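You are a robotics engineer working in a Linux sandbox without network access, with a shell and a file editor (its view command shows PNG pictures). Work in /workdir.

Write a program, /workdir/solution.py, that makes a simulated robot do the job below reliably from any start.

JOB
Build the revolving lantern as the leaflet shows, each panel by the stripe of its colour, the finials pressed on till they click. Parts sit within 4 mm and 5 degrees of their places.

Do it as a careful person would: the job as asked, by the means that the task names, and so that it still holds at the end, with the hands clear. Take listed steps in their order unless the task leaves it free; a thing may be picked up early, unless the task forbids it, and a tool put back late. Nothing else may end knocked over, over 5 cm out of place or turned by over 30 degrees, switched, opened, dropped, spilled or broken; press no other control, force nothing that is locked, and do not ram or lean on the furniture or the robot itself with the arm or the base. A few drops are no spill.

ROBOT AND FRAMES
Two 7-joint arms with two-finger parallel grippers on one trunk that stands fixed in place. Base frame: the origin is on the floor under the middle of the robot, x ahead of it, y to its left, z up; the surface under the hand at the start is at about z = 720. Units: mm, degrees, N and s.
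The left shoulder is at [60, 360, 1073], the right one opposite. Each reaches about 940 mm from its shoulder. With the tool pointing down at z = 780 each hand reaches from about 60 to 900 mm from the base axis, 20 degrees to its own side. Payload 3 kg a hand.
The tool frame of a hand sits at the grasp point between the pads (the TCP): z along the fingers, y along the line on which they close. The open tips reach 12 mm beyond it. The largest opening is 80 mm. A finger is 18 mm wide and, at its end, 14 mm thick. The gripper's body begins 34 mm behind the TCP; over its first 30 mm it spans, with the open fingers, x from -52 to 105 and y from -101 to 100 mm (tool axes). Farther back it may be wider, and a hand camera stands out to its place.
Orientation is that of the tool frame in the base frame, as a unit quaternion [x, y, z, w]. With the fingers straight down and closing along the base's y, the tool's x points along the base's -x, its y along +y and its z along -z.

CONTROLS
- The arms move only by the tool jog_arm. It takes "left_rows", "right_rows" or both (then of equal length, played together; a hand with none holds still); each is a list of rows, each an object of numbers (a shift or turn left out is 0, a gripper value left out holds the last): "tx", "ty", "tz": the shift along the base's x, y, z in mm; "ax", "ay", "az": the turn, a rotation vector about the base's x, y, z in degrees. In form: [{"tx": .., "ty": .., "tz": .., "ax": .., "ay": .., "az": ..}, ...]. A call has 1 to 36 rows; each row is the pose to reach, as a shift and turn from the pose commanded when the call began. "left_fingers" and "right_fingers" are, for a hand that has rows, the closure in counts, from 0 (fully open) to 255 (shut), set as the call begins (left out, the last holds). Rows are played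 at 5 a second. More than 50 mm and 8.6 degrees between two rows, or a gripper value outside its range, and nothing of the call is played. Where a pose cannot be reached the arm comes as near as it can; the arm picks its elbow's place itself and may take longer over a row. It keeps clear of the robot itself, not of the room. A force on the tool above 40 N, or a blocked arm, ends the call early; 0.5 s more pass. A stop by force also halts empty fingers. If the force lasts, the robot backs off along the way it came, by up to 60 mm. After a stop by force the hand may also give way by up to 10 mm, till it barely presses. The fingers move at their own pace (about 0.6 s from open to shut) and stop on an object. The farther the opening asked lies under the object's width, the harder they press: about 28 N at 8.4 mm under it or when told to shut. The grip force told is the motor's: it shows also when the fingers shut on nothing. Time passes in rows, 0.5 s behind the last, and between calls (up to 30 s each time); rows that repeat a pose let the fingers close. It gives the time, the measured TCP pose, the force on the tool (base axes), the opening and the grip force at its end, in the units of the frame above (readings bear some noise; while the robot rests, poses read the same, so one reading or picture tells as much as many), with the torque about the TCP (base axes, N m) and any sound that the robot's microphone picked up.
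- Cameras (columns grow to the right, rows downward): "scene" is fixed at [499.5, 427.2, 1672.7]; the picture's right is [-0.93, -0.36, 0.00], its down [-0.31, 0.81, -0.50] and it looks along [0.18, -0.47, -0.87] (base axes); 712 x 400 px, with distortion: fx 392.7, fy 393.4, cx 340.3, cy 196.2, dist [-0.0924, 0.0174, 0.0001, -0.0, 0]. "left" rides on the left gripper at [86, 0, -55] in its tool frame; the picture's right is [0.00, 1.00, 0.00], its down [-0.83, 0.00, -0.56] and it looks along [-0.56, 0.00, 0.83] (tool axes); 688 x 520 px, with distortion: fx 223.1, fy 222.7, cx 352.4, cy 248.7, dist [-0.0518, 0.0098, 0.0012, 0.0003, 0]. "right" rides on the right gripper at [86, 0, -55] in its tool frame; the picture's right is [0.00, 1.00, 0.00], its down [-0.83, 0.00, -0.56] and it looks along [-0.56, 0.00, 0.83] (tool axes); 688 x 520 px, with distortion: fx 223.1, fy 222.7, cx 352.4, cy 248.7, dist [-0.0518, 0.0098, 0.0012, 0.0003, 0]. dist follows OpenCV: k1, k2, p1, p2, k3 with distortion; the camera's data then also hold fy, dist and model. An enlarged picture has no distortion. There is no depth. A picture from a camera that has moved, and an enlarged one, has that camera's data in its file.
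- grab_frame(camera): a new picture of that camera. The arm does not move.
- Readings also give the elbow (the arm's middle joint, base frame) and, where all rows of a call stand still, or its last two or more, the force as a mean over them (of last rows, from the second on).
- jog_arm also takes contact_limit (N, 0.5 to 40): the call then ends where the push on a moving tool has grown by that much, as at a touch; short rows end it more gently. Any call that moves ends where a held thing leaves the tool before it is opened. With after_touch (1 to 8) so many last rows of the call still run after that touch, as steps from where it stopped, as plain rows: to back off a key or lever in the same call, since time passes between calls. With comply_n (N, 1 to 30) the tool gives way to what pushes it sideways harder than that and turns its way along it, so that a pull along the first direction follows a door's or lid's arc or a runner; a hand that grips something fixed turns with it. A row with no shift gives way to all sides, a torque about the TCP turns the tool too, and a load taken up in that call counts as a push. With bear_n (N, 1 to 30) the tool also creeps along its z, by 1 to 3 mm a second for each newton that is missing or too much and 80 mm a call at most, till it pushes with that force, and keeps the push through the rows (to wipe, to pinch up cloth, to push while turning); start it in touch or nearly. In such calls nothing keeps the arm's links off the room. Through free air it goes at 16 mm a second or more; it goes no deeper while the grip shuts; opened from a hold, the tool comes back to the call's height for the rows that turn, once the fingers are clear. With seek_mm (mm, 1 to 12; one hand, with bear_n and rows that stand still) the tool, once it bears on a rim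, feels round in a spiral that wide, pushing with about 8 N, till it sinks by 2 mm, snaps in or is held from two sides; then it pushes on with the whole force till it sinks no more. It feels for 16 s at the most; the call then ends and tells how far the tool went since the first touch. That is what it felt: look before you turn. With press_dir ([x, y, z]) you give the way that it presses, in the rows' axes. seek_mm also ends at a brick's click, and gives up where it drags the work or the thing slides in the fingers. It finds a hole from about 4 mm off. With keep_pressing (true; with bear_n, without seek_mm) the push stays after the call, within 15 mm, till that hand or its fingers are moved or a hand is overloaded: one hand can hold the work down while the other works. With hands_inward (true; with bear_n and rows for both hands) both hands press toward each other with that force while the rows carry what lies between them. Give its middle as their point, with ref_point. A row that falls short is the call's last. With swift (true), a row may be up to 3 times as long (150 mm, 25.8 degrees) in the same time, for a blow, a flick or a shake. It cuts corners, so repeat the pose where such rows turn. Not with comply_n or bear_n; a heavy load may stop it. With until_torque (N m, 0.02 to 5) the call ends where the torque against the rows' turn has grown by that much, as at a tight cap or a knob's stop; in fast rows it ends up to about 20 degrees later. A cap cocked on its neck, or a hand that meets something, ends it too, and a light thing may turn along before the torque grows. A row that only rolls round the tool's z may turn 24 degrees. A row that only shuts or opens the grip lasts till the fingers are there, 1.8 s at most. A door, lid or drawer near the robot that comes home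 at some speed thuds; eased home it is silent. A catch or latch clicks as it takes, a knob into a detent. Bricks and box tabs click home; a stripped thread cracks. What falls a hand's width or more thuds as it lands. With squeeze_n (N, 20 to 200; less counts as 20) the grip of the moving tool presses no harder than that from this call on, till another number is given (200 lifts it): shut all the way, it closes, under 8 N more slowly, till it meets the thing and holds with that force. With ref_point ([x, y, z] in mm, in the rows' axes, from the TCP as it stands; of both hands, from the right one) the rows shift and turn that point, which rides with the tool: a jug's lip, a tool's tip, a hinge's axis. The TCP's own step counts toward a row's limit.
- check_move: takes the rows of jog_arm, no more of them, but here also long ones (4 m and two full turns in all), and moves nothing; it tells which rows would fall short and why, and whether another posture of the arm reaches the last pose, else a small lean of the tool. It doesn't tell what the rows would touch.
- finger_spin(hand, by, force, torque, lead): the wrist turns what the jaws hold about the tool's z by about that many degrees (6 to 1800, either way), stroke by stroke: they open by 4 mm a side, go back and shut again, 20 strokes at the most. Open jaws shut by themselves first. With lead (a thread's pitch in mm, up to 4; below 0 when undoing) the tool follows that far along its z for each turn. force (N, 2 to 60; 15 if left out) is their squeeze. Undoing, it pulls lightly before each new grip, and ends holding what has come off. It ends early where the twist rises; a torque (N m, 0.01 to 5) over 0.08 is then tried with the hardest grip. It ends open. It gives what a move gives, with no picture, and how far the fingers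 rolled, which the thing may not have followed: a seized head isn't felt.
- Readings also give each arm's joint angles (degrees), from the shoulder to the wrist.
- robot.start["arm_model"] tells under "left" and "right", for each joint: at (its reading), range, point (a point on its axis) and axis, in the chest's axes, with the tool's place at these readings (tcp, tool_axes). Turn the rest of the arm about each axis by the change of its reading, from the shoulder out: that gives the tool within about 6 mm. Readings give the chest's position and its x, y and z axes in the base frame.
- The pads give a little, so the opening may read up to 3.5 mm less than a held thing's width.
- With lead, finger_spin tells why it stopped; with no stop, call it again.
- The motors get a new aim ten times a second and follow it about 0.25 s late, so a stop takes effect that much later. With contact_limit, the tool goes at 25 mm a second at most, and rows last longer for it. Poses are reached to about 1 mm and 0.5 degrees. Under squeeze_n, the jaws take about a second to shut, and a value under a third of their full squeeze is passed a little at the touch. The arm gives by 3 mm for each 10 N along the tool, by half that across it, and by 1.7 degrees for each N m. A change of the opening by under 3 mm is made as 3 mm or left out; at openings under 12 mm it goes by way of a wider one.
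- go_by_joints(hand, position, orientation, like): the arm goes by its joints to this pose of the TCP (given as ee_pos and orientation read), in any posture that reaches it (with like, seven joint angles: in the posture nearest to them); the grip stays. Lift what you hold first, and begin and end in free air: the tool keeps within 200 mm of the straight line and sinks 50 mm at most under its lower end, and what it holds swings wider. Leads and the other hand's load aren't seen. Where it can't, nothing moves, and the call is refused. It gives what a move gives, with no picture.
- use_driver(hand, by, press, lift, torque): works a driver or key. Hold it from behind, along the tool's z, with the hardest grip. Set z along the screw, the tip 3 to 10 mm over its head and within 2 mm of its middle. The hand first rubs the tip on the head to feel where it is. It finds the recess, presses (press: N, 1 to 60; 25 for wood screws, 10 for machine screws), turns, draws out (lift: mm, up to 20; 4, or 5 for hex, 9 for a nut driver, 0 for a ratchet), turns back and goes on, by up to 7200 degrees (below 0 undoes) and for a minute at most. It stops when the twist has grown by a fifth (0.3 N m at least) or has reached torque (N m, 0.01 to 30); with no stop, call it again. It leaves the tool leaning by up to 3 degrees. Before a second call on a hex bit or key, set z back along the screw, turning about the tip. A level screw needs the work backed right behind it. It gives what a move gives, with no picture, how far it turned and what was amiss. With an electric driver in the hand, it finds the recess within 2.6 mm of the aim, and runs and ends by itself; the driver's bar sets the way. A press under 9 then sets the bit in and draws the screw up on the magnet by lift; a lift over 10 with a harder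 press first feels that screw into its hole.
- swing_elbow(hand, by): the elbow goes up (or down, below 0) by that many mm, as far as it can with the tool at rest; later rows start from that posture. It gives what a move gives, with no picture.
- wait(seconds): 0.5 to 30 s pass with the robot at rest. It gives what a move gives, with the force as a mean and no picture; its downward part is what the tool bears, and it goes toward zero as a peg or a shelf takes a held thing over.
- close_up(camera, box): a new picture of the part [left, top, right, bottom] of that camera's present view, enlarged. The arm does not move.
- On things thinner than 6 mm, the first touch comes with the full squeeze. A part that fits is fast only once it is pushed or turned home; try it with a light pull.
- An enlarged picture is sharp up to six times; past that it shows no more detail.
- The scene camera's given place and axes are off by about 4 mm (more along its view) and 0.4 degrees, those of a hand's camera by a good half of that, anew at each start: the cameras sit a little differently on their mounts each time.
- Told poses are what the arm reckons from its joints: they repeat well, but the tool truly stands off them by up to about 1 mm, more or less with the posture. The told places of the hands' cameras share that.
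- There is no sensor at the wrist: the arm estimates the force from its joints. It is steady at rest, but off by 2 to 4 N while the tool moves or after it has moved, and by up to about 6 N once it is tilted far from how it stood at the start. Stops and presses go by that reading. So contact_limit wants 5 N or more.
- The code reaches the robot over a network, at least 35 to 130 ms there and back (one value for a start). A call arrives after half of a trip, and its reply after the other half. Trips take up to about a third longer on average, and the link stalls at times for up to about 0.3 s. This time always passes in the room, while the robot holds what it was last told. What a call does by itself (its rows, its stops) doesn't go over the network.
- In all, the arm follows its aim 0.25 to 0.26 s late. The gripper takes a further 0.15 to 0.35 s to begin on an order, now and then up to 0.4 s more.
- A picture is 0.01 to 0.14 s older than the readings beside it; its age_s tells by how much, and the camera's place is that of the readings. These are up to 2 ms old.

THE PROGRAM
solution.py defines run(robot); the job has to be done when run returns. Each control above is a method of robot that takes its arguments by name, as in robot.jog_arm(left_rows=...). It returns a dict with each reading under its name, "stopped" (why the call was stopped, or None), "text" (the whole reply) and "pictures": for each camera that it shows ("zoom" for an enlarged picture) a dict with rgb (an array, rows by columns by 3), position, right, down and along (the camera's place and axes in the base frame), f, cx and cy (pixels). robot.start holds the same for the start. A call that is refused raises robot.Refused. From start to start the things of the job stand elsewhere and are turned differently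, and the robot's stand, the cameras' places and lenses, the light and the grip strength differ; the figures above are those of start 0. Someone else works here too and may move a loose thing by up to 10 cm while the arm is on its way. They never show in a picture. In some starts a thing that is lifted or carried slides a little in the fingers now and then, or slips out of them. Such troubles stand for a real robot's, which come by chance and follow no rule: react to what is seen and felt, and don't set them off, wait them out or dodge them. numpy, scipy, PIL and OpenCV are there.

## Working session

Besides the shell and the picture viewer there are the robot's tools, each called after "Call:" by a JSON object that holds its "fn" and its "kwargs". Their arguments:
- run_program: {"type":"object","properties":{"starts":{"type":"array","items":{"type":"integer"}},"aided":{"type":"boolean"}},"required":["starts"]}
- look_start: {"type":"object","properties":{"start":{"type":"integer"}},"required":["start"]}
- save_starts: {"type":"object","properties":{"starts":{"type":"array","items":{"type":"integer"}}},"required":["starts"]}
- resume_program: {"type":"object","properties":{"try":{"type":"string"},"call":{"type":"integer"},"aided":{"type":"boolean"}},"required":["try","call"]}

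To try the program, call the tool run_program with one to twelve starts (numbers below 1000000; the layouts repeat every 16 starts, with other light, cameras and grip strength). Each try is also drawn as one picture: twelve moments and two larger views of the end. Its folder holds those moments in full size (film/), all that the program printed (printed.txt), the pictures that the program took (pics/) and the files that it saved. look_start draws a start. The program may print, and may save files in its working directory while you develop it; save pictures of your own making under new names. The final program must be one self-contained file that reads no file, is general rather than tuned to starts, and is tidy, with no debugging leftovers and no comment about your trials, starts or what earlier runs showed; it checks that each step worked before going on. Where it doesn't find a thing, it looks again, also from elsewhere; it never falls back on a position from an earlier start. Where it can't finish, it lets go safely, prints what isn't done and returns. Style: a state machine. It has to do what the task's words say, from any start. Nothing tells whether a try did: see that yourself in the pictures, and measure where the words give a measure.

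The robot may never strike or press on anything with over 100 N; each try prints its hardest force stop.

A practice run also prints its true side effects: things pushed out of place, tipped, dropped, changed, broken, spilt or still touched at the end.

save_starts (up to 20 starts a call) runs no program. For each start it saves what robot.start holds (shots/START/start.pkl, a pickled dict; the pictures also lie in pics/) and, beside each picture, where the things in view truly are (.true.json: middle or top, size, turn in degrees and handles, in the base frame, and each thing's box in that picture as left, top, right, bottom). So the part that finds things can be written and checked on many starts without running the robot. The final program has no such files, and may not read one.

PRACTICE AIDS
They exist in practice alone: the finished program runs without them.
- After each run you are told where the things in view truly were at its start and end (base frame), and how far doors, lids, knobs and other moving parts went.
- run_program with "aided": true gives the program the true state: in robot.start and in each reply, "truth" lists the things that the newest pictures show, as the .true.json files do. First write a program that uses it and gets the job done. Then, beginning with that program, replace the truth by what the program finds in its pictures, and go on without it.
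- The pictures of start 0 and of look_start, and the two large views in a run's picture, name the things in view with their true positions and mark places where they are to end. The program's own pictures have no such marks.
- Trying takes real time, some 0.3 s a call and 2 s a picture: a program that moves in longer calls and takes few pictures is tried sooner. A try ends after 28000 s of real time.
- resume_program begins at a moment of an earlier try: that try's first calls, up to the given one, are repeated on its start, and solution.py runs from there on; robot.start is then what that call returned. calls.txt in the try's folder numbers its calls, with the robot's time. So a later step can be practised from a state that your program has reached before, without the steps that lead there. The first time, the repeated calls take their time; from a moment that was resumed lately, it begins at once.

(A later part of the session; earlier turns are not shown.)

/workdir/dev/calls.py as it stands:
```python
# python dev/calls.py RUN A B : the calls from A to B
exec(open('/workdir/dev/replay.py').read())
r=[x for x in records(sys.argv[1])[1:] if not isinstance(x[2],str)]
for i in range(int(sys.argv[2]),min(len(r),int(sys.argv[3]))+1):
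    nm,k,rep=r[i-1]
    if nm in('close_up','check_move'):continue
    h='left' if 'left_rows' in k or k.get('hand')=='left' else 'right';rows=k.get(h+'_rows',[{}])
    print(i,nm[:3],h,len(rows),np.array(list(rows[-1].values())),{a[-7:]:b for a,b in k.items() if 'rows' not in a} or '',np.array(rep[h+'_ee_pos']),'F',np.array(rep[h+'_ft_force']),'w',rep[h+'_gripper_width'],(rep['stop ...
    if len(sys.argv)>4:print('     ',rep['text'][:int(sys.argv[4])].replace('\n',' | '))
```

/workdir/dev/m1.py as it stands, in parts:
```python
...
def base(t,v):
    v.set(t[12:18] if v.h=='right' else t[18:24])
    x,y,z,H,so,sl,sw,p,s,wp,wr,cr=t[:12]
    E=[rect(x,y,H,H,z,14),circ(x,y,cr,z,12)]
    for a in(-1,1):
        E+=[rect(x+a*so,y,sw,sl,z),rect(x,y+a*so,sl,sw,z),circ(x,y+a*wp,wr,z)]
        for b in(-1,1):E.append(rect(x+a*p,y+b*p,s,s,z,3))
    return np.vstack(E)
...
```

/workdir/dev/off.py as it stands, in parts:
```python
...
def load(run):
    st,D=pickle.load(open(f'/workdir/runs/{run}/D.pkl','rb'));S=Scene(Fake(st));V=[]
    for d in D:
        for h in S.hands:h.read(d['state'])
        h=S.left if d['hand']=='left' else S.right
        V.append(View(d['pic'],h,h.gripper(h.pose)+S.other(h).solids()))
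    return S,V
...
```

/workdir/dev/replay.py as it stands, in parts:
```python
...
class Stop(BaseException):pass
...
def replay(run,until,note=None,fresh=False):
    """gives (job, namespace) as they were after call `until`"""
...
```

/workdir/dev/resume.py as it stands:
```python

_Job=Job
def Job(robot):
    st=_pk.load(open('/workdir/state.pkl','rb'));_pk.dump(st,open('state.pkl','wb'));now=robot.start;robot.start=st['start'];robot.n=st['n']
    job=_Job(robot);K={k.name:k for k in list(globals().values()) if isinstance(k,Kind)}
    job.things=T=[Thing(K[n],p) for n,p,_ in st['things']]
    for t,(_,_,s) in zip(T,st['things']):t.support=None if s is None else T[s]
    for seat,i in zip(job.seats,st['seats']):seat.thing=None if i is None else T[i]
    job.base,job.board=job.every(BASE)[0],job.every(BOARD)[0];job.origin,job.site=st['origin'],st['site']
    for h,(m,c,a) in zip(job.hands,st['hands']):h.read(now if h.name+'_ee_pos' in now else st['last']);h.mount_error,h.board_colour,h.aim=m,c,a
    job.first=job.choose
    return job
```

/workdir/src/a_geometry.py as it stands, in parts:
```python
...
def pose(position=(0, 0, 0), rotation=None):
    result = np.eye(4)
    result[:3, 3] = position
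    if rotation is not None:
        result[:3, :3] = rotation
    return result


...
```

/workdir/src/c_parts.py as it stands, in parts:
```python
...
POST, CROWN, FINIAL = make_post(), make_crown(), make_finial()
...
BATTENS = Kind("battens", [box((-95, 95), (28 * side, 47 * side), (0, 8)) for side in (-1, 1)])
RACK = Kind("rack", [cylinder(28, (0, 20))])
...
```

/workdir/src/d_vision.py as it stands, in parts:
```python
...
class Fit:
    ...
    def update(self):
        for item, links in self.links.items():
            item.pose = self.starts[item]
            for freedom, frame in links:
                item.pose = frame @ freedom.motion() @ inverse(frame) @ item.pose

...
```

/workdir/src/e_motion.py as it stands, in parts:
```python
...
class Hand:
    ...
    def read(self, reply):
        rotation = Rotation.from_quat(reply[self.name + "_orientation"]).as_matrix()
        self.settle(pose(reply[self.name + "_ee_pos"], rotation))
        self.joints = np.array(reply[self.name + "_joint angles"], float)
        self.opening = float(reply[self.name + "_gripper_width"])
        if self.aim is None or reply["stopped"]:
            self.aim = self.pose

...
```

View /workdir/m0.jpg

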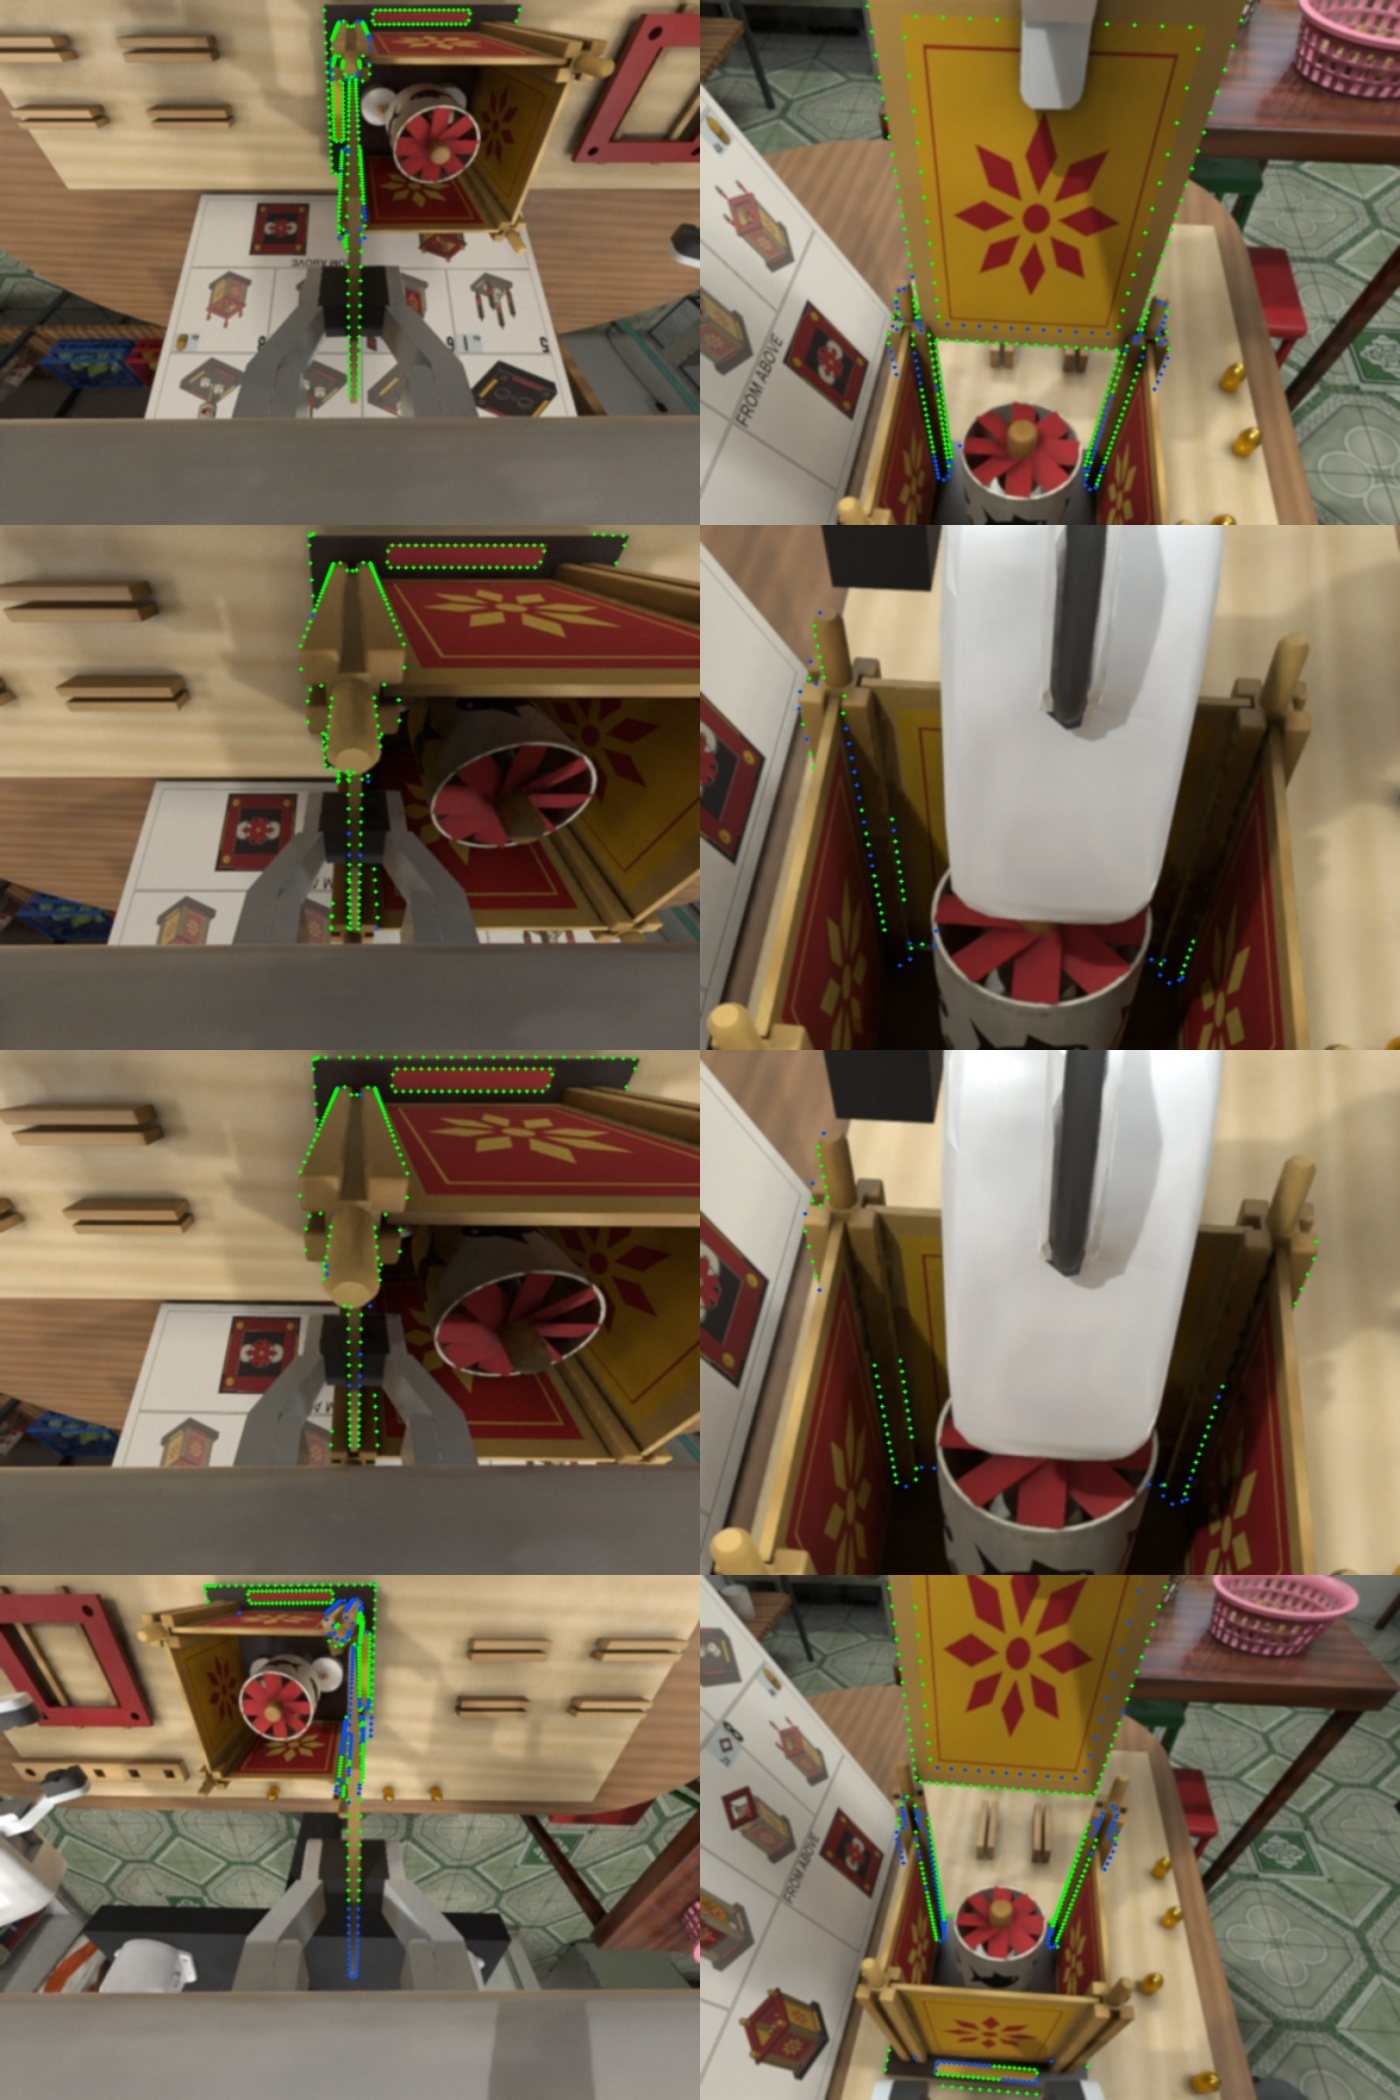

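```bash
cd /workdir && python - <<'E'
import cv2,numpy as np
ims=[cv2.imread(f'/workdir/runs/019_start39/ov/{n}_gauge.jpg') for n in (399,403)]
cv2.imwrite('/workdir/m0.jpg',np.vstack(ims))
E
ls runs/019_start36/ov | tr '\n' ' '; sed -n '/^class Freedom/,/^class ColourMap/p' src/d_vision.py
```

```text
034_confirm.jpg 044_aside.jpg 046_confirm.jpg 055_aside.jpg 057_confirm.jpg 065_gauge.jpg 068_gauge.jpg 074_gauge.jpg 079_gauge.jpg 082_confirm.jpg 100_found.jpg 113_found.jpg 116_confirm.jpg 124_gauge.jpg 127_gauge.jpg 133_gauge.jpg 138_gauge.jpg 141_confirm.jpg 149_gauge.jpg 152_gauge.jpg 158_gauge.jpg 164_gauge.jpg 167_confirm.jpg 175_gauge.jpg 178_gauge.jpg 184_gauge.jpg 190_gauge.jpg 193_confirm.jpg 208_found.jpg 211_confirm.jpg 219_gauge.jpg 222_gauge.jpg 228_gauge.jpg 234_gauge.jpg 238_confirm.jpg 246_gauge.jpg 249_gauge.jpg 255_gauge.jpg 261_gauge.jpg 264_confirm.jpg 272_gauge.jpg 275_gauge.jpg 281_gauge.jpg 287_gauge.jpg class Freedom:
    """A shift and a turn that a fit may find, with the spread that is expected of each."""

    def __init__(self, spread):
        self.spread, self.value = np.maximum(np.array(spread, float), 1e-3), np.zeros(6)

    def motion(self):
        return pose(self.value[:3], turn(self.value[3:]))


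class Fit:
    """Moves things and cameras, within the freedoms given, till their edges match the views."""

    def __init__(self, views, things, solids):
        self.views, self.things, self.solids, self.freedoms = views, things, solids, []
        for view in views:
            view.pose = view.told @ view.hand.mount_error
        self.starts = {item: item.pose for item in views + things}
        self.links = {item: [] for item in self.starts}

    def free(self, items, spread, frame=None):
        """Lets the items move as one in the axes of the frame, or each in its own."""
        freedom = Freedom(spread)
        self.freedoms.append(freedom)
        for item in items:
            self.links[item].append((freedom, item.pose if frame is None else frame))
        return freedom

    def free_views(self, views, shift, spin):
        """Lets each place of a camera be off by itself."""
        while views:
            same = [view for view in views if distance(view.told, views[0].told) < 0.5]
            self.free(same, [shift] * 3 + [spin] * 3)
            views = [view for view in views if view not in same]

    def update(self):
        for item, links in self.links.items():
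            item.pose = self.starts[item]
            for freedom, frame in links:
                item.pose = frame @ freedom.motion() @ inverse(frame) @ item.pose

    def values(self):
        return np.concatenate([freedom.value for freedom in self.freedoms])

    def adopt(self, values):
        for freedom, value in zip(self.freedoms, values.reshape(-1, 6).copy()):
            freedom.value = value
        self.update()

    def traces(self, reach, things=None, views=None):
        solids = self.solids + [solid for thing in self.things for solid in thing.solids()]
        traces = [Trace(view, thing, solids, reach)
                  for view in views or self.views for thing in things or self.things]
        return [trace for trace in traces if trace.count > 3]

    def rates(self, trace, freedoms):
        """How far each edgelet moves outward for a unit of each of the freedoms' values."""
        rates = np.zeros((trace.count, len(freedoms), 6))
        for item, sign in ((trace.thing, 1), (trace.view, -1)):
            for freedom, frame in self.links[item]:
                if freedom in freedoms:
                    moments = np.radians(np.cross(trace.points - frame[:3, 3], trace.across))
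                    rates[:, freedoms.index(freedom)] += sign * np.hstack(
                        [trace.across @ frame[:3, :3], moments @ frame[:3, :3]])
        return rates.reshape(trace.count, -1)

    def search(self, freedom, reach, things=None, views=None):
        """Tries many values of one freedom, ever nearer to the best, and keeps that one."""
        traces = self.traces(reach, things, views)
        if not traces:
            return
        rates = np.vstack([self.rates(trace, [freedom]) / trace.step[:, None] for trace in traces])
        evidence = np.vstack([trace.evidence for trace in traces]).astype(np.float32)
        skip = 1 + len(rates) // 300
        rates, evidence = rates[::skip].astype(np.float32), np.pad(evidence[::skip], ((0, 0), (9, 9)))
        stiffness = rates.T @ rates / len(rates) / 9 ** 2 + np.diag(1 / freedom.spread ** 2)
        random, rows = np.random.default_rng(0), np.arange(len(rates))[:, None]
        shape, best = np.linalg.cholesky(np.linalg.inv(stiffness)).T, np.zeros((1, 6))
        for scale, blur, keep in ((1, 2.5, 24), (0.4, 1.8, 12), (0.2, 1.2, 6), (0.1, 0.8, 1)):
            trials = best[random.integers(len(best), size=500)]
            trials = np.vstack([best, trials + scale * random.normal(size=(500, 6)) @ shape])
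            places = rates @ trials.T.astype(np.float32) + evidence.shape[1] / 2
            smooth = cv2.GaussianBlur(evidence, (15, 1), blur)
            scores = smooth[rows, np.clip(places, 0, smooth.shape[1] - 1).astype(int)].mean(0)
            scores -= 0.004 * (((trials + freedom.value) / freedom.spread) ** 2).sum(1)
            best = trials[np.argsort(-scores)[:keep]]
        freedom.value = freedom.value + best[0]
        self.update()

    def refine(self, reaches=(2.5, 1.5, 1.0), things=None):
        """Draws the edgelets onto the nearest edges, by robust least squares."""
        spreads = np.concatenate([freedom.spread for freedom in self.freedoms])
        for reach in reaches:
            traces = self.traces(reach, things)
            if not traces:
                return
            rates = np.vstack([self.rates(trace, self.freedoms) for trace in traces])
            offsets, weights = np.hstack([trace.match(reach) for trace in traces])
            grain = np.concatenate([trace.grain for trace in traces])
            weights *= np.concatenate([np.full(trace.count, min(1, 50 / trace.count))
                                       for trace in traces]) / (0.15 ** 2 + (0.5 * grain) ** 2)
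            values = self.values()
            change = np.zeros_like(values)
            for share in (1.0, 0.6, 0.4, 0.3):
                misses = (offsets - rates @ change) / np.maximum(share * reach, 1.2 * grain)
                weighted = rates.T * weights / (1 + misses ** 2) ** 2
                change = np.linalg.solve(weighted @ rates + np.diag(spreads ** -2),
                                         weighted @ offsets - values / spreads ** 2)
            self.adopt(values + change)

    def start_over(self, freedom, thing, spread):
        """Seeks a clearly better fit of a thing with a wider spread, and gives the quality."""
        random, freedom.spread = np.random.default_rng(0), np.array(spread, float)
        quality, values, gain = self.quality(thing), self.values(), 0.1
        for count in range(30):
            freedom.value = freedom.value * (count % 2) + random.normal(size=6) * spread / (1 + count % 2)
            self.update()
            for reach in (14.0, 6.0):
                self.search(freedom, reach, [thing])
            self.refine()
            if self.quality(thing) > quality + gain:
                quality, values, gain = self.quality(thing), self.values(), 0.0
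            self.adopt(values)
        return quality

    def quality(self, thing, views=None):
        """How well the thing's edges agree with the views: from 0 to 1."""
        traces = self.traces(1.0, [thing], views)
        seen = sum(trace.visible for trace in traces)
        return sum(trace.visible * trace.agreement() for trace in traces) / (seen + 0.05)


class ColourMap:
```

View /workdir/m0.jpg

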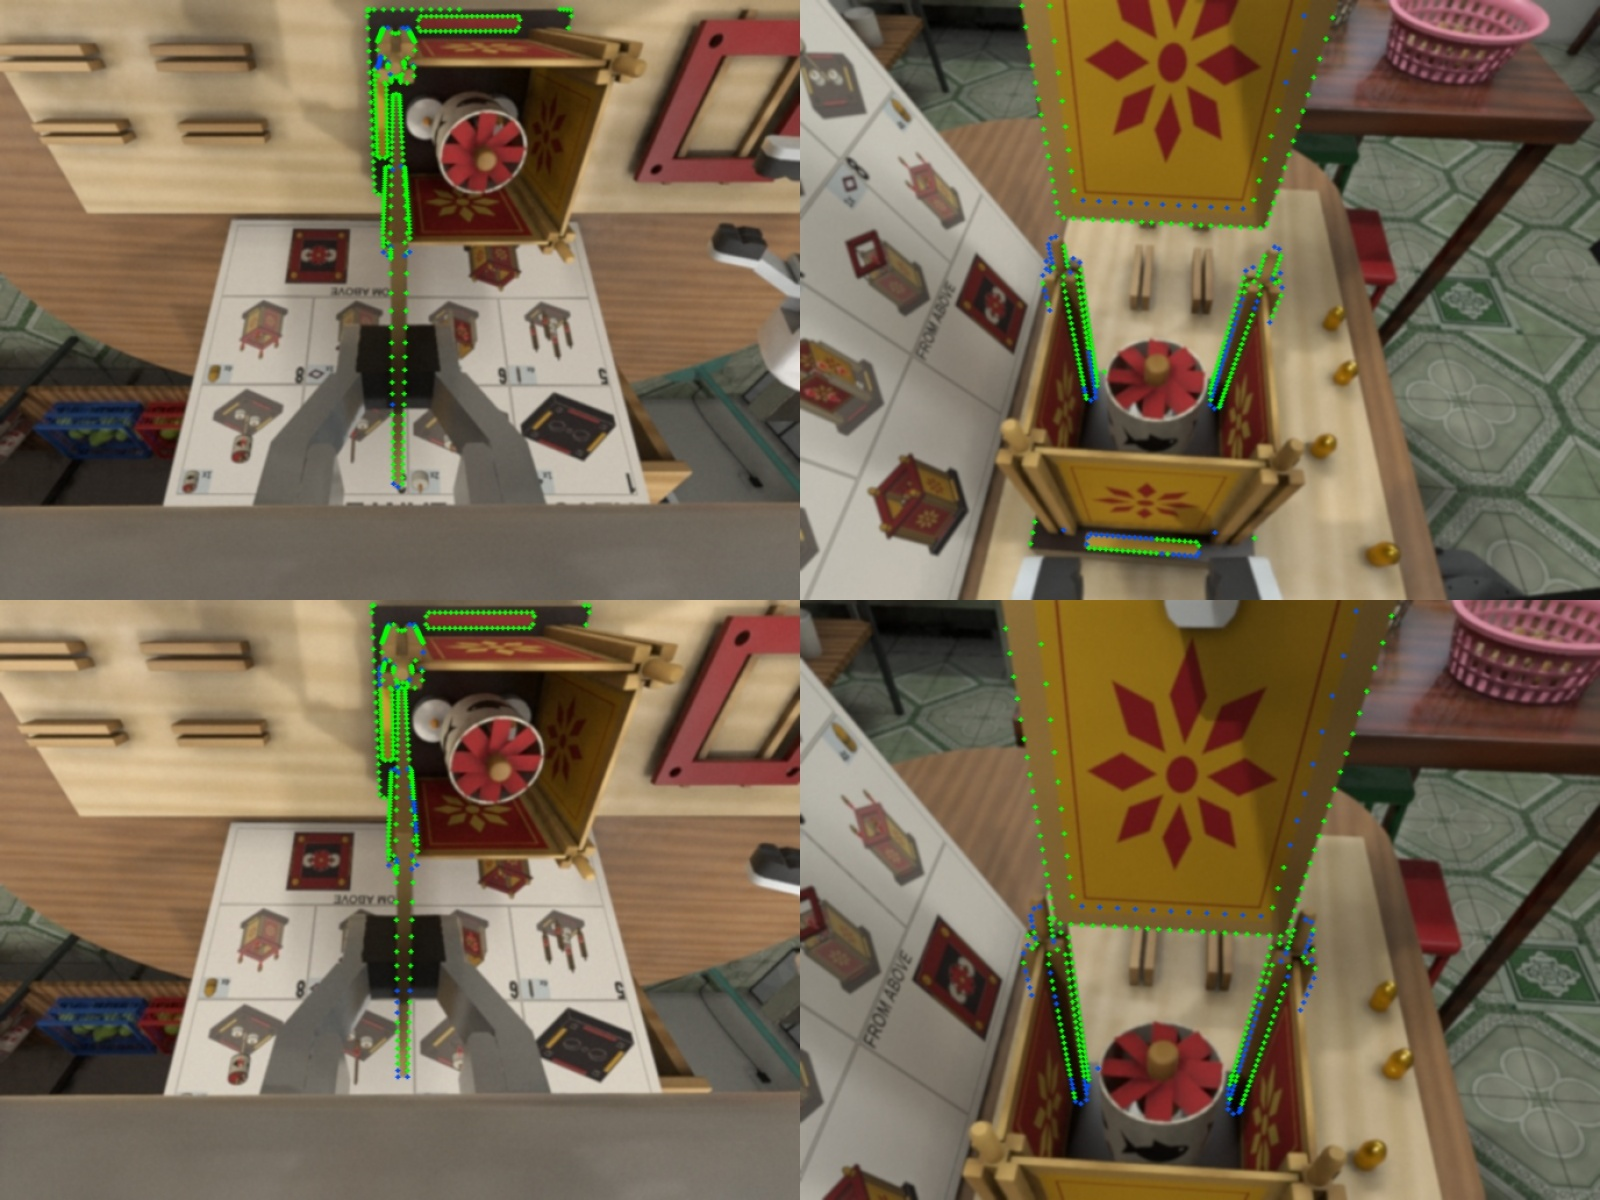

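View /workdir/runs/019_start36/ov/208_found.jpg

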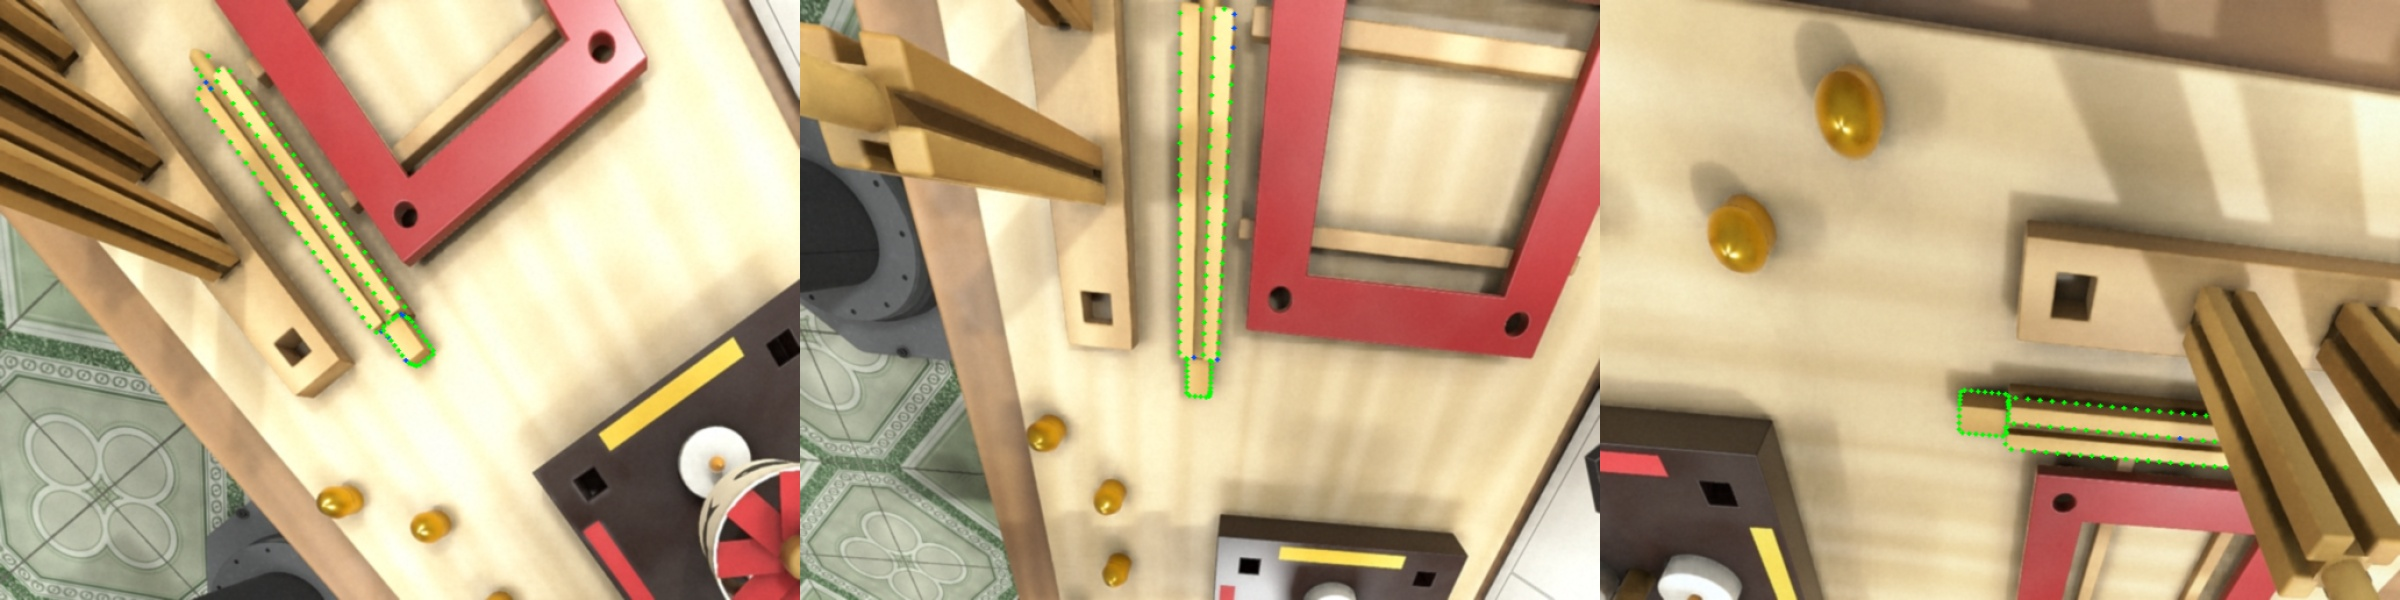

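```bash
cd /workdir && cat dev/grab.py dev/p5.py dev/hooks.py | cut -c1-260; sed -n '/^class View/,/^class Trace/p' src/d_vision.py
```

```text
# python dev/grab.py RUN CALL.. : saves things and the views of the seeks that end at these calls
exec(open('/workdir/dev/replay.py').read())
run=sys.argv[1];calls=list(map(int,sys.argv[2:]));done=set()
def note(self,what,thing=None,**k):
    n=self.robot.n
    if what=='find' and n in calls and n not in done:
        done.add(n);f=sys._getframe(1)
        while f.f_code.co_name!='seek':f=f.f_back
        L=f.f_locals;t=L['thing']
        sol=lambda s:(s.frame,s.half,s.is_round)
        pickle.dump(dict(start=self.robot.start,things=[(x.kind.name,x.pose) for x in self.things],lost=(t.kind.name,t.pose),
          hands=[(h.mount_error,h.board_colour) for h in self.hands],views=[dict(vars(v),hand=v.hand.name,blockers=list(map(sol,v.blockers))) for v in L['views']]),open(f'/workdir/runs/{run}/seek{n}.pkl','wb'))
        if n==max(calls):raise Stop()
replay(run,10**6,note)
# random drops: python dev/p5.py KIND N
exec(open('/workdir/dev/p1.py').read().split("if __name__")[0])
kind=NAMES[sys.argv[1]];res=[]
for trial in range(int(sys.argv[2])):
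    rng=np.random.default_rng(trial);s=int(rng.integers(16));J,B=true_job(s);J.origin=J.base.pose
    J.base.pose=J.site=shifted(J.origin,(-37*(B[0]>800),0,0))
    seats=[x for x in J.seats if x.kind is kind];last=seats[rng.integers(len(seats))]
    for f,y in zip(J.every(FINIAL),(-150,-100,60,110)):f.pose=pose(B+(-183,y,0))
    for seat in J.seats[:J.seats.index(last)]:seat.thing=J.loose(seat.kind)[0];seat.thing.pose=J.base.pose@seat.local
    for t in J.loose(TEA_LIGHT)+J.loose(CAROUSEL):
        if t.pose[0,3]>B[0]:t.pose=pose(B+(-150,-300,0))
    part=J.loose(kind)[0]
    while True:
        rest=kind.rests[1 if kind is not TEA_LIGHT else rng.integers(1,3)] if kind is not CROWN else np.eye(4)
        part.pose=flat_pose(*B+(rng.uniform(-180,90),rng.uniform(-300,300),0),rng.uniform(0,360))@rest
        if least_gap(part.skin(),J.solids(part,J.board))>.5 and (np.abs(part.middle()-J.board.pose[:3,3])[0]<150):break
    regauged(part);out=[s,(part.middle()-B)[:2].round(),'top to %.0f tilt %.0f'%(heading(part.pose[:3,2]),tilt_of(part.pose))];t0=time.time()
    try:
        for n in range(6):
            st=J.choose()
            if st==J.unblock:st=st()
            p=J.task;th=p.thing;th.pose=p.place.frame;th.support=p.support;J.left_lying.discard(th)
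            if not J.seat and tilt_of(th.pose)<30 and th.kind not in STANDS:th.pose=flat_pose(*th.pose[:2,3],732)
            out.append('%s %s c%.0f %s;'%(th.kind.name[:4],p.hand.name[0],p.cost,'SEAT' if J.seat else 't%.0f'%tilt_of(th.pose)))
            if J.seat:J.seat.thing=th
            if J.seat and th is part:break
        else:out.append('FAIL loop')
    except Trouble as e:
        starts=Places(part.pose@kind.symmetries);pk=[]
        for nm,sol in(('all',J.solids(part)),('board',[TABLE]+J.board.solids())):
            c=[(g,h,J.stance(h,g,starts,sol,np.inf,[])) for g in kind.grips for h in J.hands];c=[x for x in c if x[2]];pk.append(len(c))
            if nm=='all':pk.append(sum(J.posed(h,st,sol,[]) for g,h,st in c))
        sp=J.free_spots(part,J.footprint(),False)
        out.append('FAIL picks/posed/free %s spots %s'%(pk,sp and len(sp.frames)))
    print(*out,'%.0fs'%(time.time()-t0),flush=True)


import pickle as _pk, time as _tm, os as _os
np.set_printoptions(suppress=True, precision=1, linewidth=250)
def _overlay(view,things,solids):
    im=view.rgb.copy()
    for t in things:
        if t.kind.edges is None:continue
        tr=Trace(view,t,solids,1.0)
        if not tr.count:continue
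        off,cl=tr.match(1.0);g=cl*np.exp(-.5*off**2/(.35**2+tr.grain**2))
        for p,q in zip(view.project(tr.points)[0],g): cv2.circle(im,(int(p[0]*16),int(p[1]*16)),24,(0,255,0) if q>.4 else (0,80,255),-1,cv2.LINE_AA,4)
    return im
class _Logged:
    def __init__(s,r): s.r=r;s.start=r.start;s.Refused=r.Refused;s.n=0;s.f=open('replies.pkl','wb');_pk.dump(r.start,s.f);s.t=0
    def __getattr__(s,name):
        def f(**k):
            try: reply=getattr(s.r,name)(**k)
            except s.r.Refused as e:
                _pk.dump((name,k,str(e)),s.f);raise
            s.n+=1;s.t=reply.get('time_s',s.t)
            slim=dict(reply);slim['pictures']={c:{a:b for a,b in p.items() if a!='rgb'} for c,p in reply.get('pictures',{}).items()}
            _pk.dump((name,k,slim),s.f);s.f.flush()
            if reply.get('stopped') or reply.get('heard'): _LOG.write('   #%d %s stopped=%.70s heard=%s\n'%(s.n,name,reply.get('stopped'),reply.get('heard')))
            return reply
        return f
_LOG=None
def _note(self,what,thing=None,views=(),things=None,plan=None,reply=None,**k):
    n=getattr(self.robot,'n',0);B=self.origin[:3,3] if self.origin is not None else 0
    if what=='state':
        if k['name'] in('recover','unblock','finish','push_back'):_LOG.write('#%d %s\n'%(n,k['name']))
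        return
    out=['#%d'%n,what]
    if thing is not None and what in('task','find','found','aside'): out+=[thing.kind.name,thing.middle()-B,'tilt %.0f'%tilt_of(thing.pose)]
    if plan: out+=[plan.hand.name,'c%.1f'%plan.cost,'to',plan.place.frame[:3,3]-B,'tilt %.0f'%tilt_of(plan.place.frame),'z',plan.pick.tool[:3,2]*10,plan.place.tool[:3,2]*10,'t=%.0f real=%.0f cpu=%.0f'%(self.robot.t,_tm.time()-_T0,_tm.process_time())]
    for a,b in k.items(): out+=[a,'%.2f'%b if isinstance(b,float) else b]
    if reply is not None: out+=['F',np.array(reply[self.task.hand.name+'_ft_force'])]
    _LOG.write(' '.join(map(str,out))+'\n');_LOG.flush()
    if views:
        _os.makedirs('ov',exist_ok=True)
        cv2.imwrite('ov/%03d_%s.jpg'%(n,what),np.hstack([cv2.resize(_overlay(v,things or [thing],self.solids()+thing.solids()),(800,600),interpolation=cv2.INTER_AREA) for v in views])[...,::-1])
Scene.note=_note
def run(robot):
    global _LOG,_T0
    _LOG=open('log.txt','w');_T0=_tm.time();_p=print
    globals()['print']=lambda *a:(_p(*a),_LOG.write('#%d PRINT %s\n'%(job.robot.n,' '.join(map(str,a)))),_LOG.flush())
    job=Job(_Logged(robot));job.run();_LOG.write('end t=%.0f real=%.0f cpu=%.0f\n'%(job.robot.t,_tm.time()-_T0,_tm.process_time()));_LOG.close()
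class View:
    """A picture, the camera's pose for it, and the parts of the robot that may hide things."""

    def __init__(self, picture, hand, blockers):
        self.hand, self.blockers = hand, blockers
        self.told = camera_pose(picture)
        self.pose = self.told @ hand.mount_error
        self.focus, self.centre = picture["f"], np.array([picture["cx"], picture["cy"]])
        self.rgb = cv2.GaussianBlur(np.asarray(picture["rgb"], np.uint8), (0, 0), 0.7)
        self.size = np.array(self.rgb.shape[1::-1])

    def project(self, points):
        """The pixels at which points show, and their depths."""
        local = (np.asarray(points) - self.pose[:3, 3]) @ self.pose[:3, :3]
        depth = np.maximum(local[..., 2], 1e-3)
        return self.centre + self.focus * local[..., :2] / depth[..., None], depth

    def shows(self, points, solids=(), border=4):
        pixels = self.project(points)[0]
        seen = ((pixels > border) & (pixels < self.size - border)).all(1)
        eye = self.pose[:3, 3]
        seen[seen] = ~hidden(eye, points[seen], self.blockers, 0.8)
        seen[seen] = ~hidden(eye, points[seen], solids, -0.6)
        return seen

    def sample(self, pixels):
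        pixels = np.clip(pixels, -1e4, 1e4).astype(np.float32)
        return cv2.remap(self.rgb, pixels, None, cv2.INTER_LINEAR,
                         borderMode=cv2.BORDER_REPLICATE).astype(np.float32)

    def open_pixels(self, solids):
        """A mask of the pixels that neither the robot nor these solids cover."""
        mask = np.ones(self.rgb.shape[:2], np.uint8)
        for solid in self.blockers + solids:
            pixels, depth = self.project(solid.outline(1.0))
            pixels = pixels[depth > 5]
            if len(pixels) > 2:
                cv2.fillConvexPoly(mask, cv2.convexHull(np.clip(pixels, -9e3, 9e3).astype(np.int32)), 0)
        return mask


class Trace:
```

```bash
cd /workdir && cat > dev/w1.py <<'E'
# wireframes of stands on survey views: python dev/w1.py RUN CALL
exec(open('/workdir/dev/replay.py').read())
run=sys.argv[1];V={}
def note(self,what,thing=None,**k):
    if what=='found':V['v']=k['views'];V['job']=self;raise Stop()
job,G=replay(run,10**6,note)
globals().update({k:G[k] for k in ('box','pose','apply','POST','SPINDLE','CROWN','RACK','BATTENS','flat_pose')})
print([(t.kind.name,t.pose[:3,3]-job.base.pose[:3,3]) for t in job.things if t.kind in(RACK,BATTENS,CROWN)])
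pickle.dump(dict(views=[(v.rgb,v.pose,v.focus,v.centre) for v in V['v']],B=job.base.pose,things=[(t.kind.name,t.pose) for t in job.things]),open('/tmp/w1.pkl','wb'))
E
python dev/w1.py 019_start36
cat > dev/w2.py <<'E'
import pickle,cv2,numpy as np,itertools
d=pickle.load(open('/tmp/w1.pkl','rb'));B=d['B'][:3,3]
boxes=[((-160,-130),(180,420),(0,18)),((-80,80),(228,240),(0,8)),((-80,80),(300,312),(0,8))]
ims=[]
for rgb,P,f,c in d['views']:
    im=rgb.copy()
    for b in boxes:
        pts=np.array(list(itertools.product(*b)))+B
        l=(pts-P[:3,3])@P[:3,:3];px=c+f*l[:,:2]/l[:,2:]
        for i,j in itertools.combinations(range(8),2):
            if bin(i^j).count('1')==1 and min(l[i,2],l[j,2])>5:cv2.line(im,tuple((px[i]*16).astype(int).tolist()),tuple((px[j]*16).astype(int).tolist()),(0,0,255),1,cv2.LINE_AA,4)
    ims.append(im)
cv2.imwrite('/workdir/m0.jpg',np.hstack(ims)[...,::-1])
E
python dev/w2.py
```

```text
[('crown', array([  0.1, 270.9,   7.1])), ('battens', array([  0.1, 270.9,  -0. ])), ('rack', array([-145.7,  200.8,   -0. ])), ('rack', array([-146.2,  351. ,   -0. ])), ('rack', array([-143.8,  300.5,   -0. ])), ('rack', array([-145.5,  250.2,   -0. ])), ('rack', array([-145.6,  400.1,   -0. ]))]
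```

View /workdir/m0.jpg

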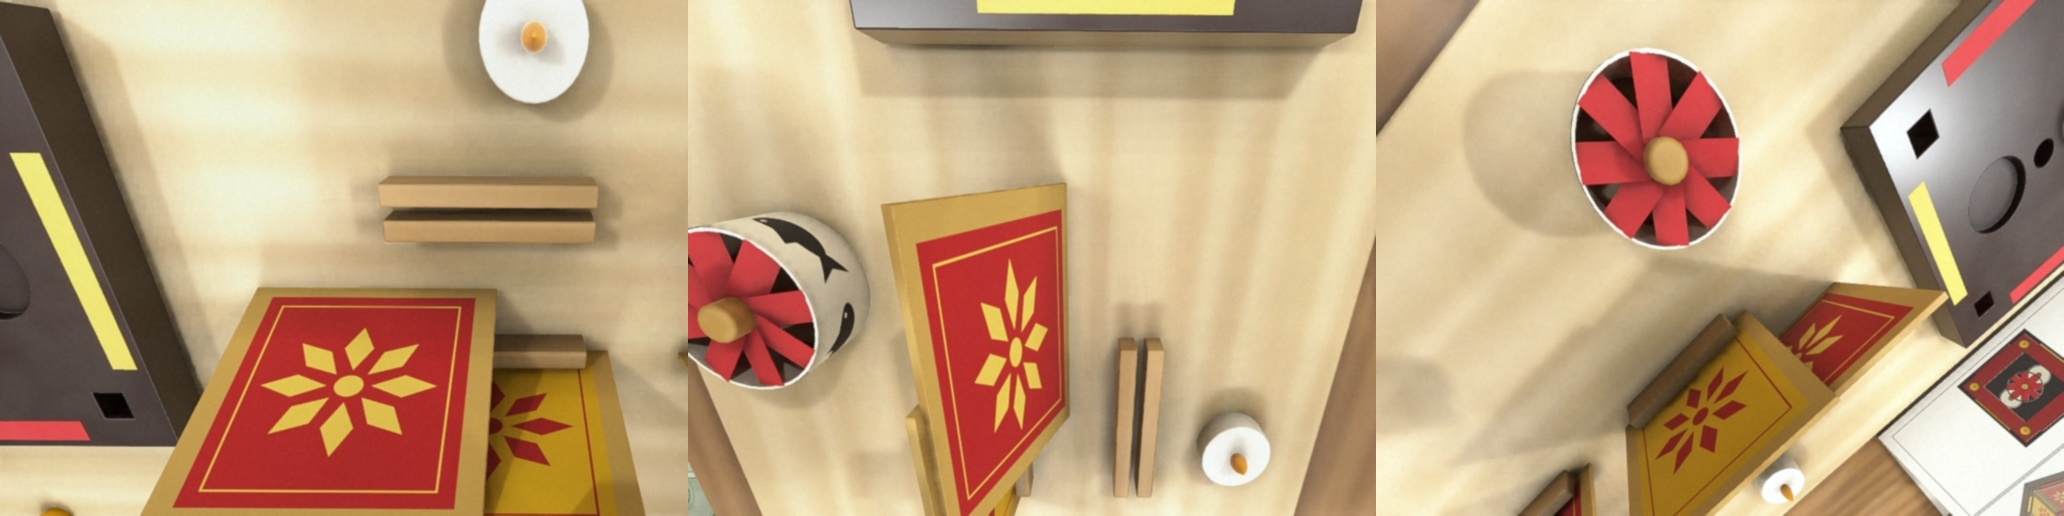

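```bash
cd /workdir && sed -i "s/if what=='found':/if what=='found' and self.robot.n>=int(sys.argv[2]):/" dev/w1.py && python dev/w1.py 019_start36 208 >/dev/null && python dev/w2.py
```

```text
(no output)
```

View /workdir/m0.jpg

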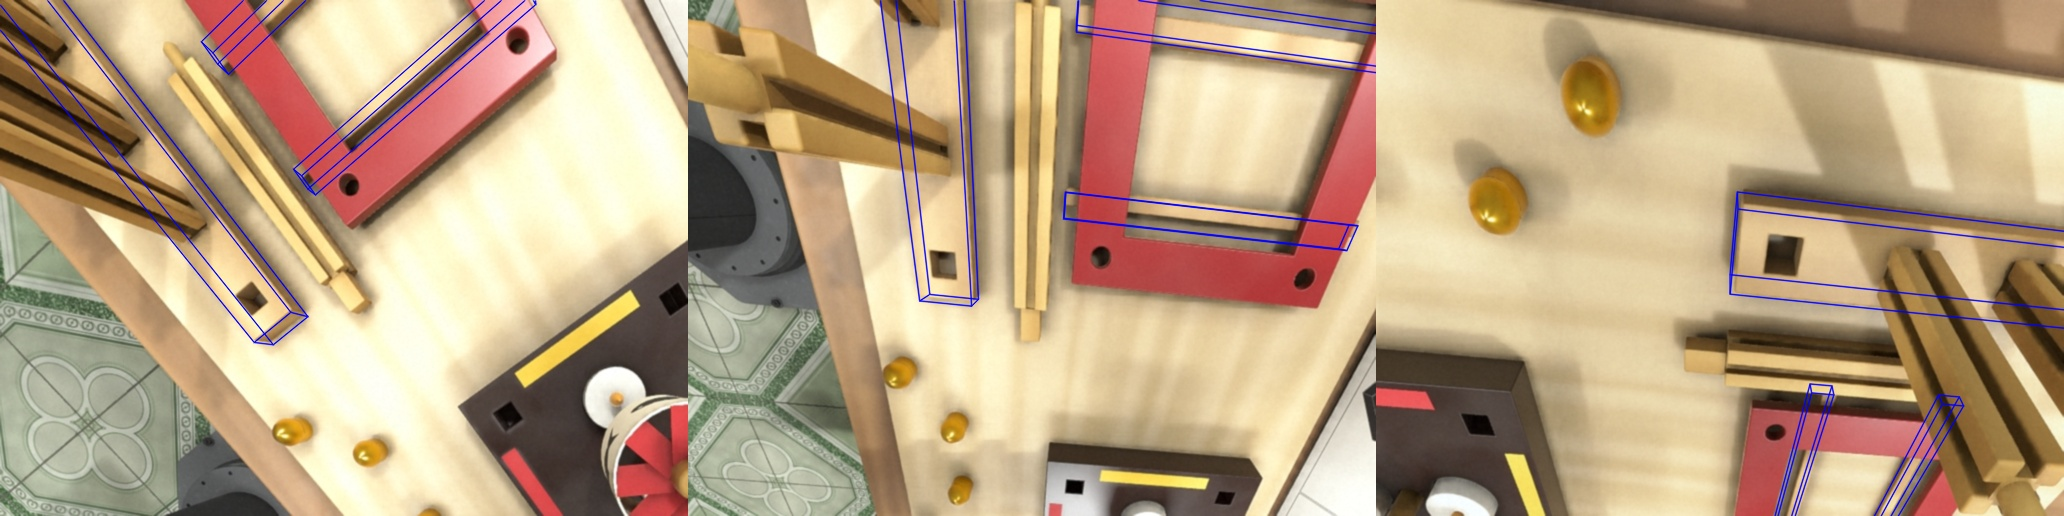

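```bash
cd /workdir && python dev/calls.py 019_start36 194 199; python dev/calls.py 019_start37 469 474; grep -l "left the tool" runs/*/log.txt; grep -h -B3 -A3 "left the tool" runs/01[0-8]*/log.txt | cut -c1-170 | head -30; python -c "import mujoco" ; cat dev/resume.py dev/state.py dev/build.py
```

```text
194 jog right 7 [  0.4   0.2 -39.7  -0.   -0.    2.2] {'t_limit': 8.0} [614.   20.4 861.9] F [-1.5 -0.6 -1. ] w 34.7  
195 jog right 1 [0. 0. 0. 0. 0. 0.] {'fingers': 255} [614.   20.4 861.9] F [-1.4 -0.5 -1. ] w 18.8  
196 jog right 5 [ 0.1  0.  40.   0.   0.   0. ] {'t_limit': 14.0} [614.   19.7 901.6] F [-1.3 -0.3 -3.7] w 18.8  
197 jog right 15 [ 202.4 -142.5    0.3   -0.2    0.2  -90.9]  [665.2  -5.2 940.1] F [-0.6  0.3 -2.3] w 0.0 row 4 (right hand): the held thing left the tool; 
198 jog right 1 [0. 0. 0. 0. 0. 0.] {'fingers': 143} [665.2  -5.3 939.9] F [-1.   1.5 -1.7] w 35.0  
199 jog right 2 [ 0.  0. 10.  0.  0.  0.] {'t_limit': 14.0} [665.1  -4.9 950.3] F [-1.1  0.1 -0.6] w 35.0  
470 jog left 7 [ -0.7  -1.5 -39.6   0.3  -0.5  -0. ] {'t_limit': 8.0} [749.6  91.5 750.1] F [-1.2  1.3  1.4] w 41.7  
471 jog left 1 [0. 0. 0. 0. 0. 0.] {'fingers': 255} [749.3  91.2 750.4] F [-1.2  2.8  4. ] w 25.4  
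472 jog left 5 [-0.1  0.  40.   0.   0.   0. ] {'t_limit': 14.0} [749.5  91.6 786.3] F [-0.2  1.3 -0.1] w 15.6 row 5 (left hand): the held thing left the tool;  
473 jog left 1 [0. 0. 0. 0. 0. 0.] {'fingers': 121} [749.5  91.5 786.3] F [-0.5  1.1 -0.4] w 42.1  
474 jog left 2 [ 0.  0. 10.  0.  0.  0.] {'t_limit': 14.0} [749.1  91.6 796.1] F [-1.3  2.4  0.5] w 42.1  
runs/017_start24/log.txt
runs/018_start17/log.txt
runs/019_start36/log.txt
runs/019_start37/log.txt
#93 task base [-11.    1.8  14.5] tilt 0 right c1.7 to [-58.   0.   0.] tilt 0 z [ 3.4  0.  -9.4] [ 3.4 -0.  -9.4] t=186 real=258 cpu=47
#95 confirm quality 0.70 moved [-1.  -0.9 -0.3]
#97 grip width 24.40 off [0.8 1.  3.2]
   #98 jog_arm stopped=stopped in row 5 (right hand): the held thing left the tool; the comma heard=None
#98 PRINT Trouble: a base has slipped out of the fingers.
#98 recover
#114 find base [-21.5   1.2  14.5] tilt 0 score 0.95 quality 0.75
--
#255 task post [-144.3  350.8   79.3] tilt 0 right c2.7 to [-94.5 -58.1   7.9] tilt 0 z [ 5.   0.2 -8.7] [ 5.  -0.1 -8.6] t=410 real=1145 cpu=54
#258 confirm quality 0.73 moved [ 1.2 -1.  -0.9]
#260 grip width 18.90 off [ 0.3 -0.  -0.8]
   #262 jog_arm stopped=stopped in row 9 (right hand): the held thing left the tool; the comma heard=thud
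#262 PRINT Trouble: a post has slipped out of the fingers.
#262 recover
#274 find post [-82.4 144.   10.3] tilt 90 score 0.59 quality 0.41

_Job=Job
def Job(robot):
    st=_pk.load(open('/workdir/state.pkl','rb'));_pk.dump(st,open('state.pkl','wb'));now=robot.start;robot.start=st['start'];robot.n=st['n']
    job=_Job(robot);K={k.name:k for k in list(globals().values()) if isinstance(k,Kind)}
    job.things=T=[Thing(K[n],p) for n,p,_ in st['things']]
    for t,(_,_,s) in zip(T,st['things']):t.support=None if s is None else T[s]
    for seat,i in zip(job.seats,st['seats']):seat.thing=None if i is None else T[i]
    job.base,job.board=job.every(BASE)[0],job.every(BOARD)[0];job.origin,job.site=st['origin'],st['site']
    for h,(m,c,a) in zip(job.hands,st['hands']):h.read(now if h.name+'_ee_pos' in now else st['last']);h.mount_error,h.board_colour,h.aim=m,c,a
    job.first=job.choose
    return job
# python dev/state.py RUN CALL : saves the job's state after that call to /workdir/state.pkl
exec(open('/workdir/dev/replay.py').read())
run,n=sys.argv[1],int(sys.argv[2])
job,G=replay(run,n)
T=job.things
st=dict(start=job.robot.start,things=[(t.kind.name,t.pose,T.index(t.support) if t.support else None) for t in T],
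 seats=[T.index(s.thing) if s.thing else None for s in job.seats],origin=job.origin,site=job.site,
 hands=[(h.mount_error,h.board_colour,h.aim) for h in job.hands],n=n,last=job.robot.rec[job.robot.i-1][2])
st['last']['pictures']={}
pickle.dump(st,open('/workdir/state.pkl','wb'));print('saved',run,n,[t.kind.name for t in job.lantern()])
import glob,sys
s=''.join(open(f).read() for f in sorted(glob.glob('/workdir/src/*.py')))
if sys.argv[1]=='dev':
    s="import os;os.environ['OMP_NUM_THREADS']=os.environ['OPENBLAS_NUM_THREADS']='1'\n"+s+open('/workdir/dev/hooks.py').read()+''.join(open(f).read() for f in sys.argv[2:])
else:
    s=''.join(l for l in s.splitlines(True) if not l.rstrip().endswith('#dev'))
    import re;s=re.sub(r'\n\n\n(    def )',r'\n\n\1',s)
compile(s,'s','exec');open('/workdir/solution.py','w').write(s);print(len(s.splitlines()),'lines')
```

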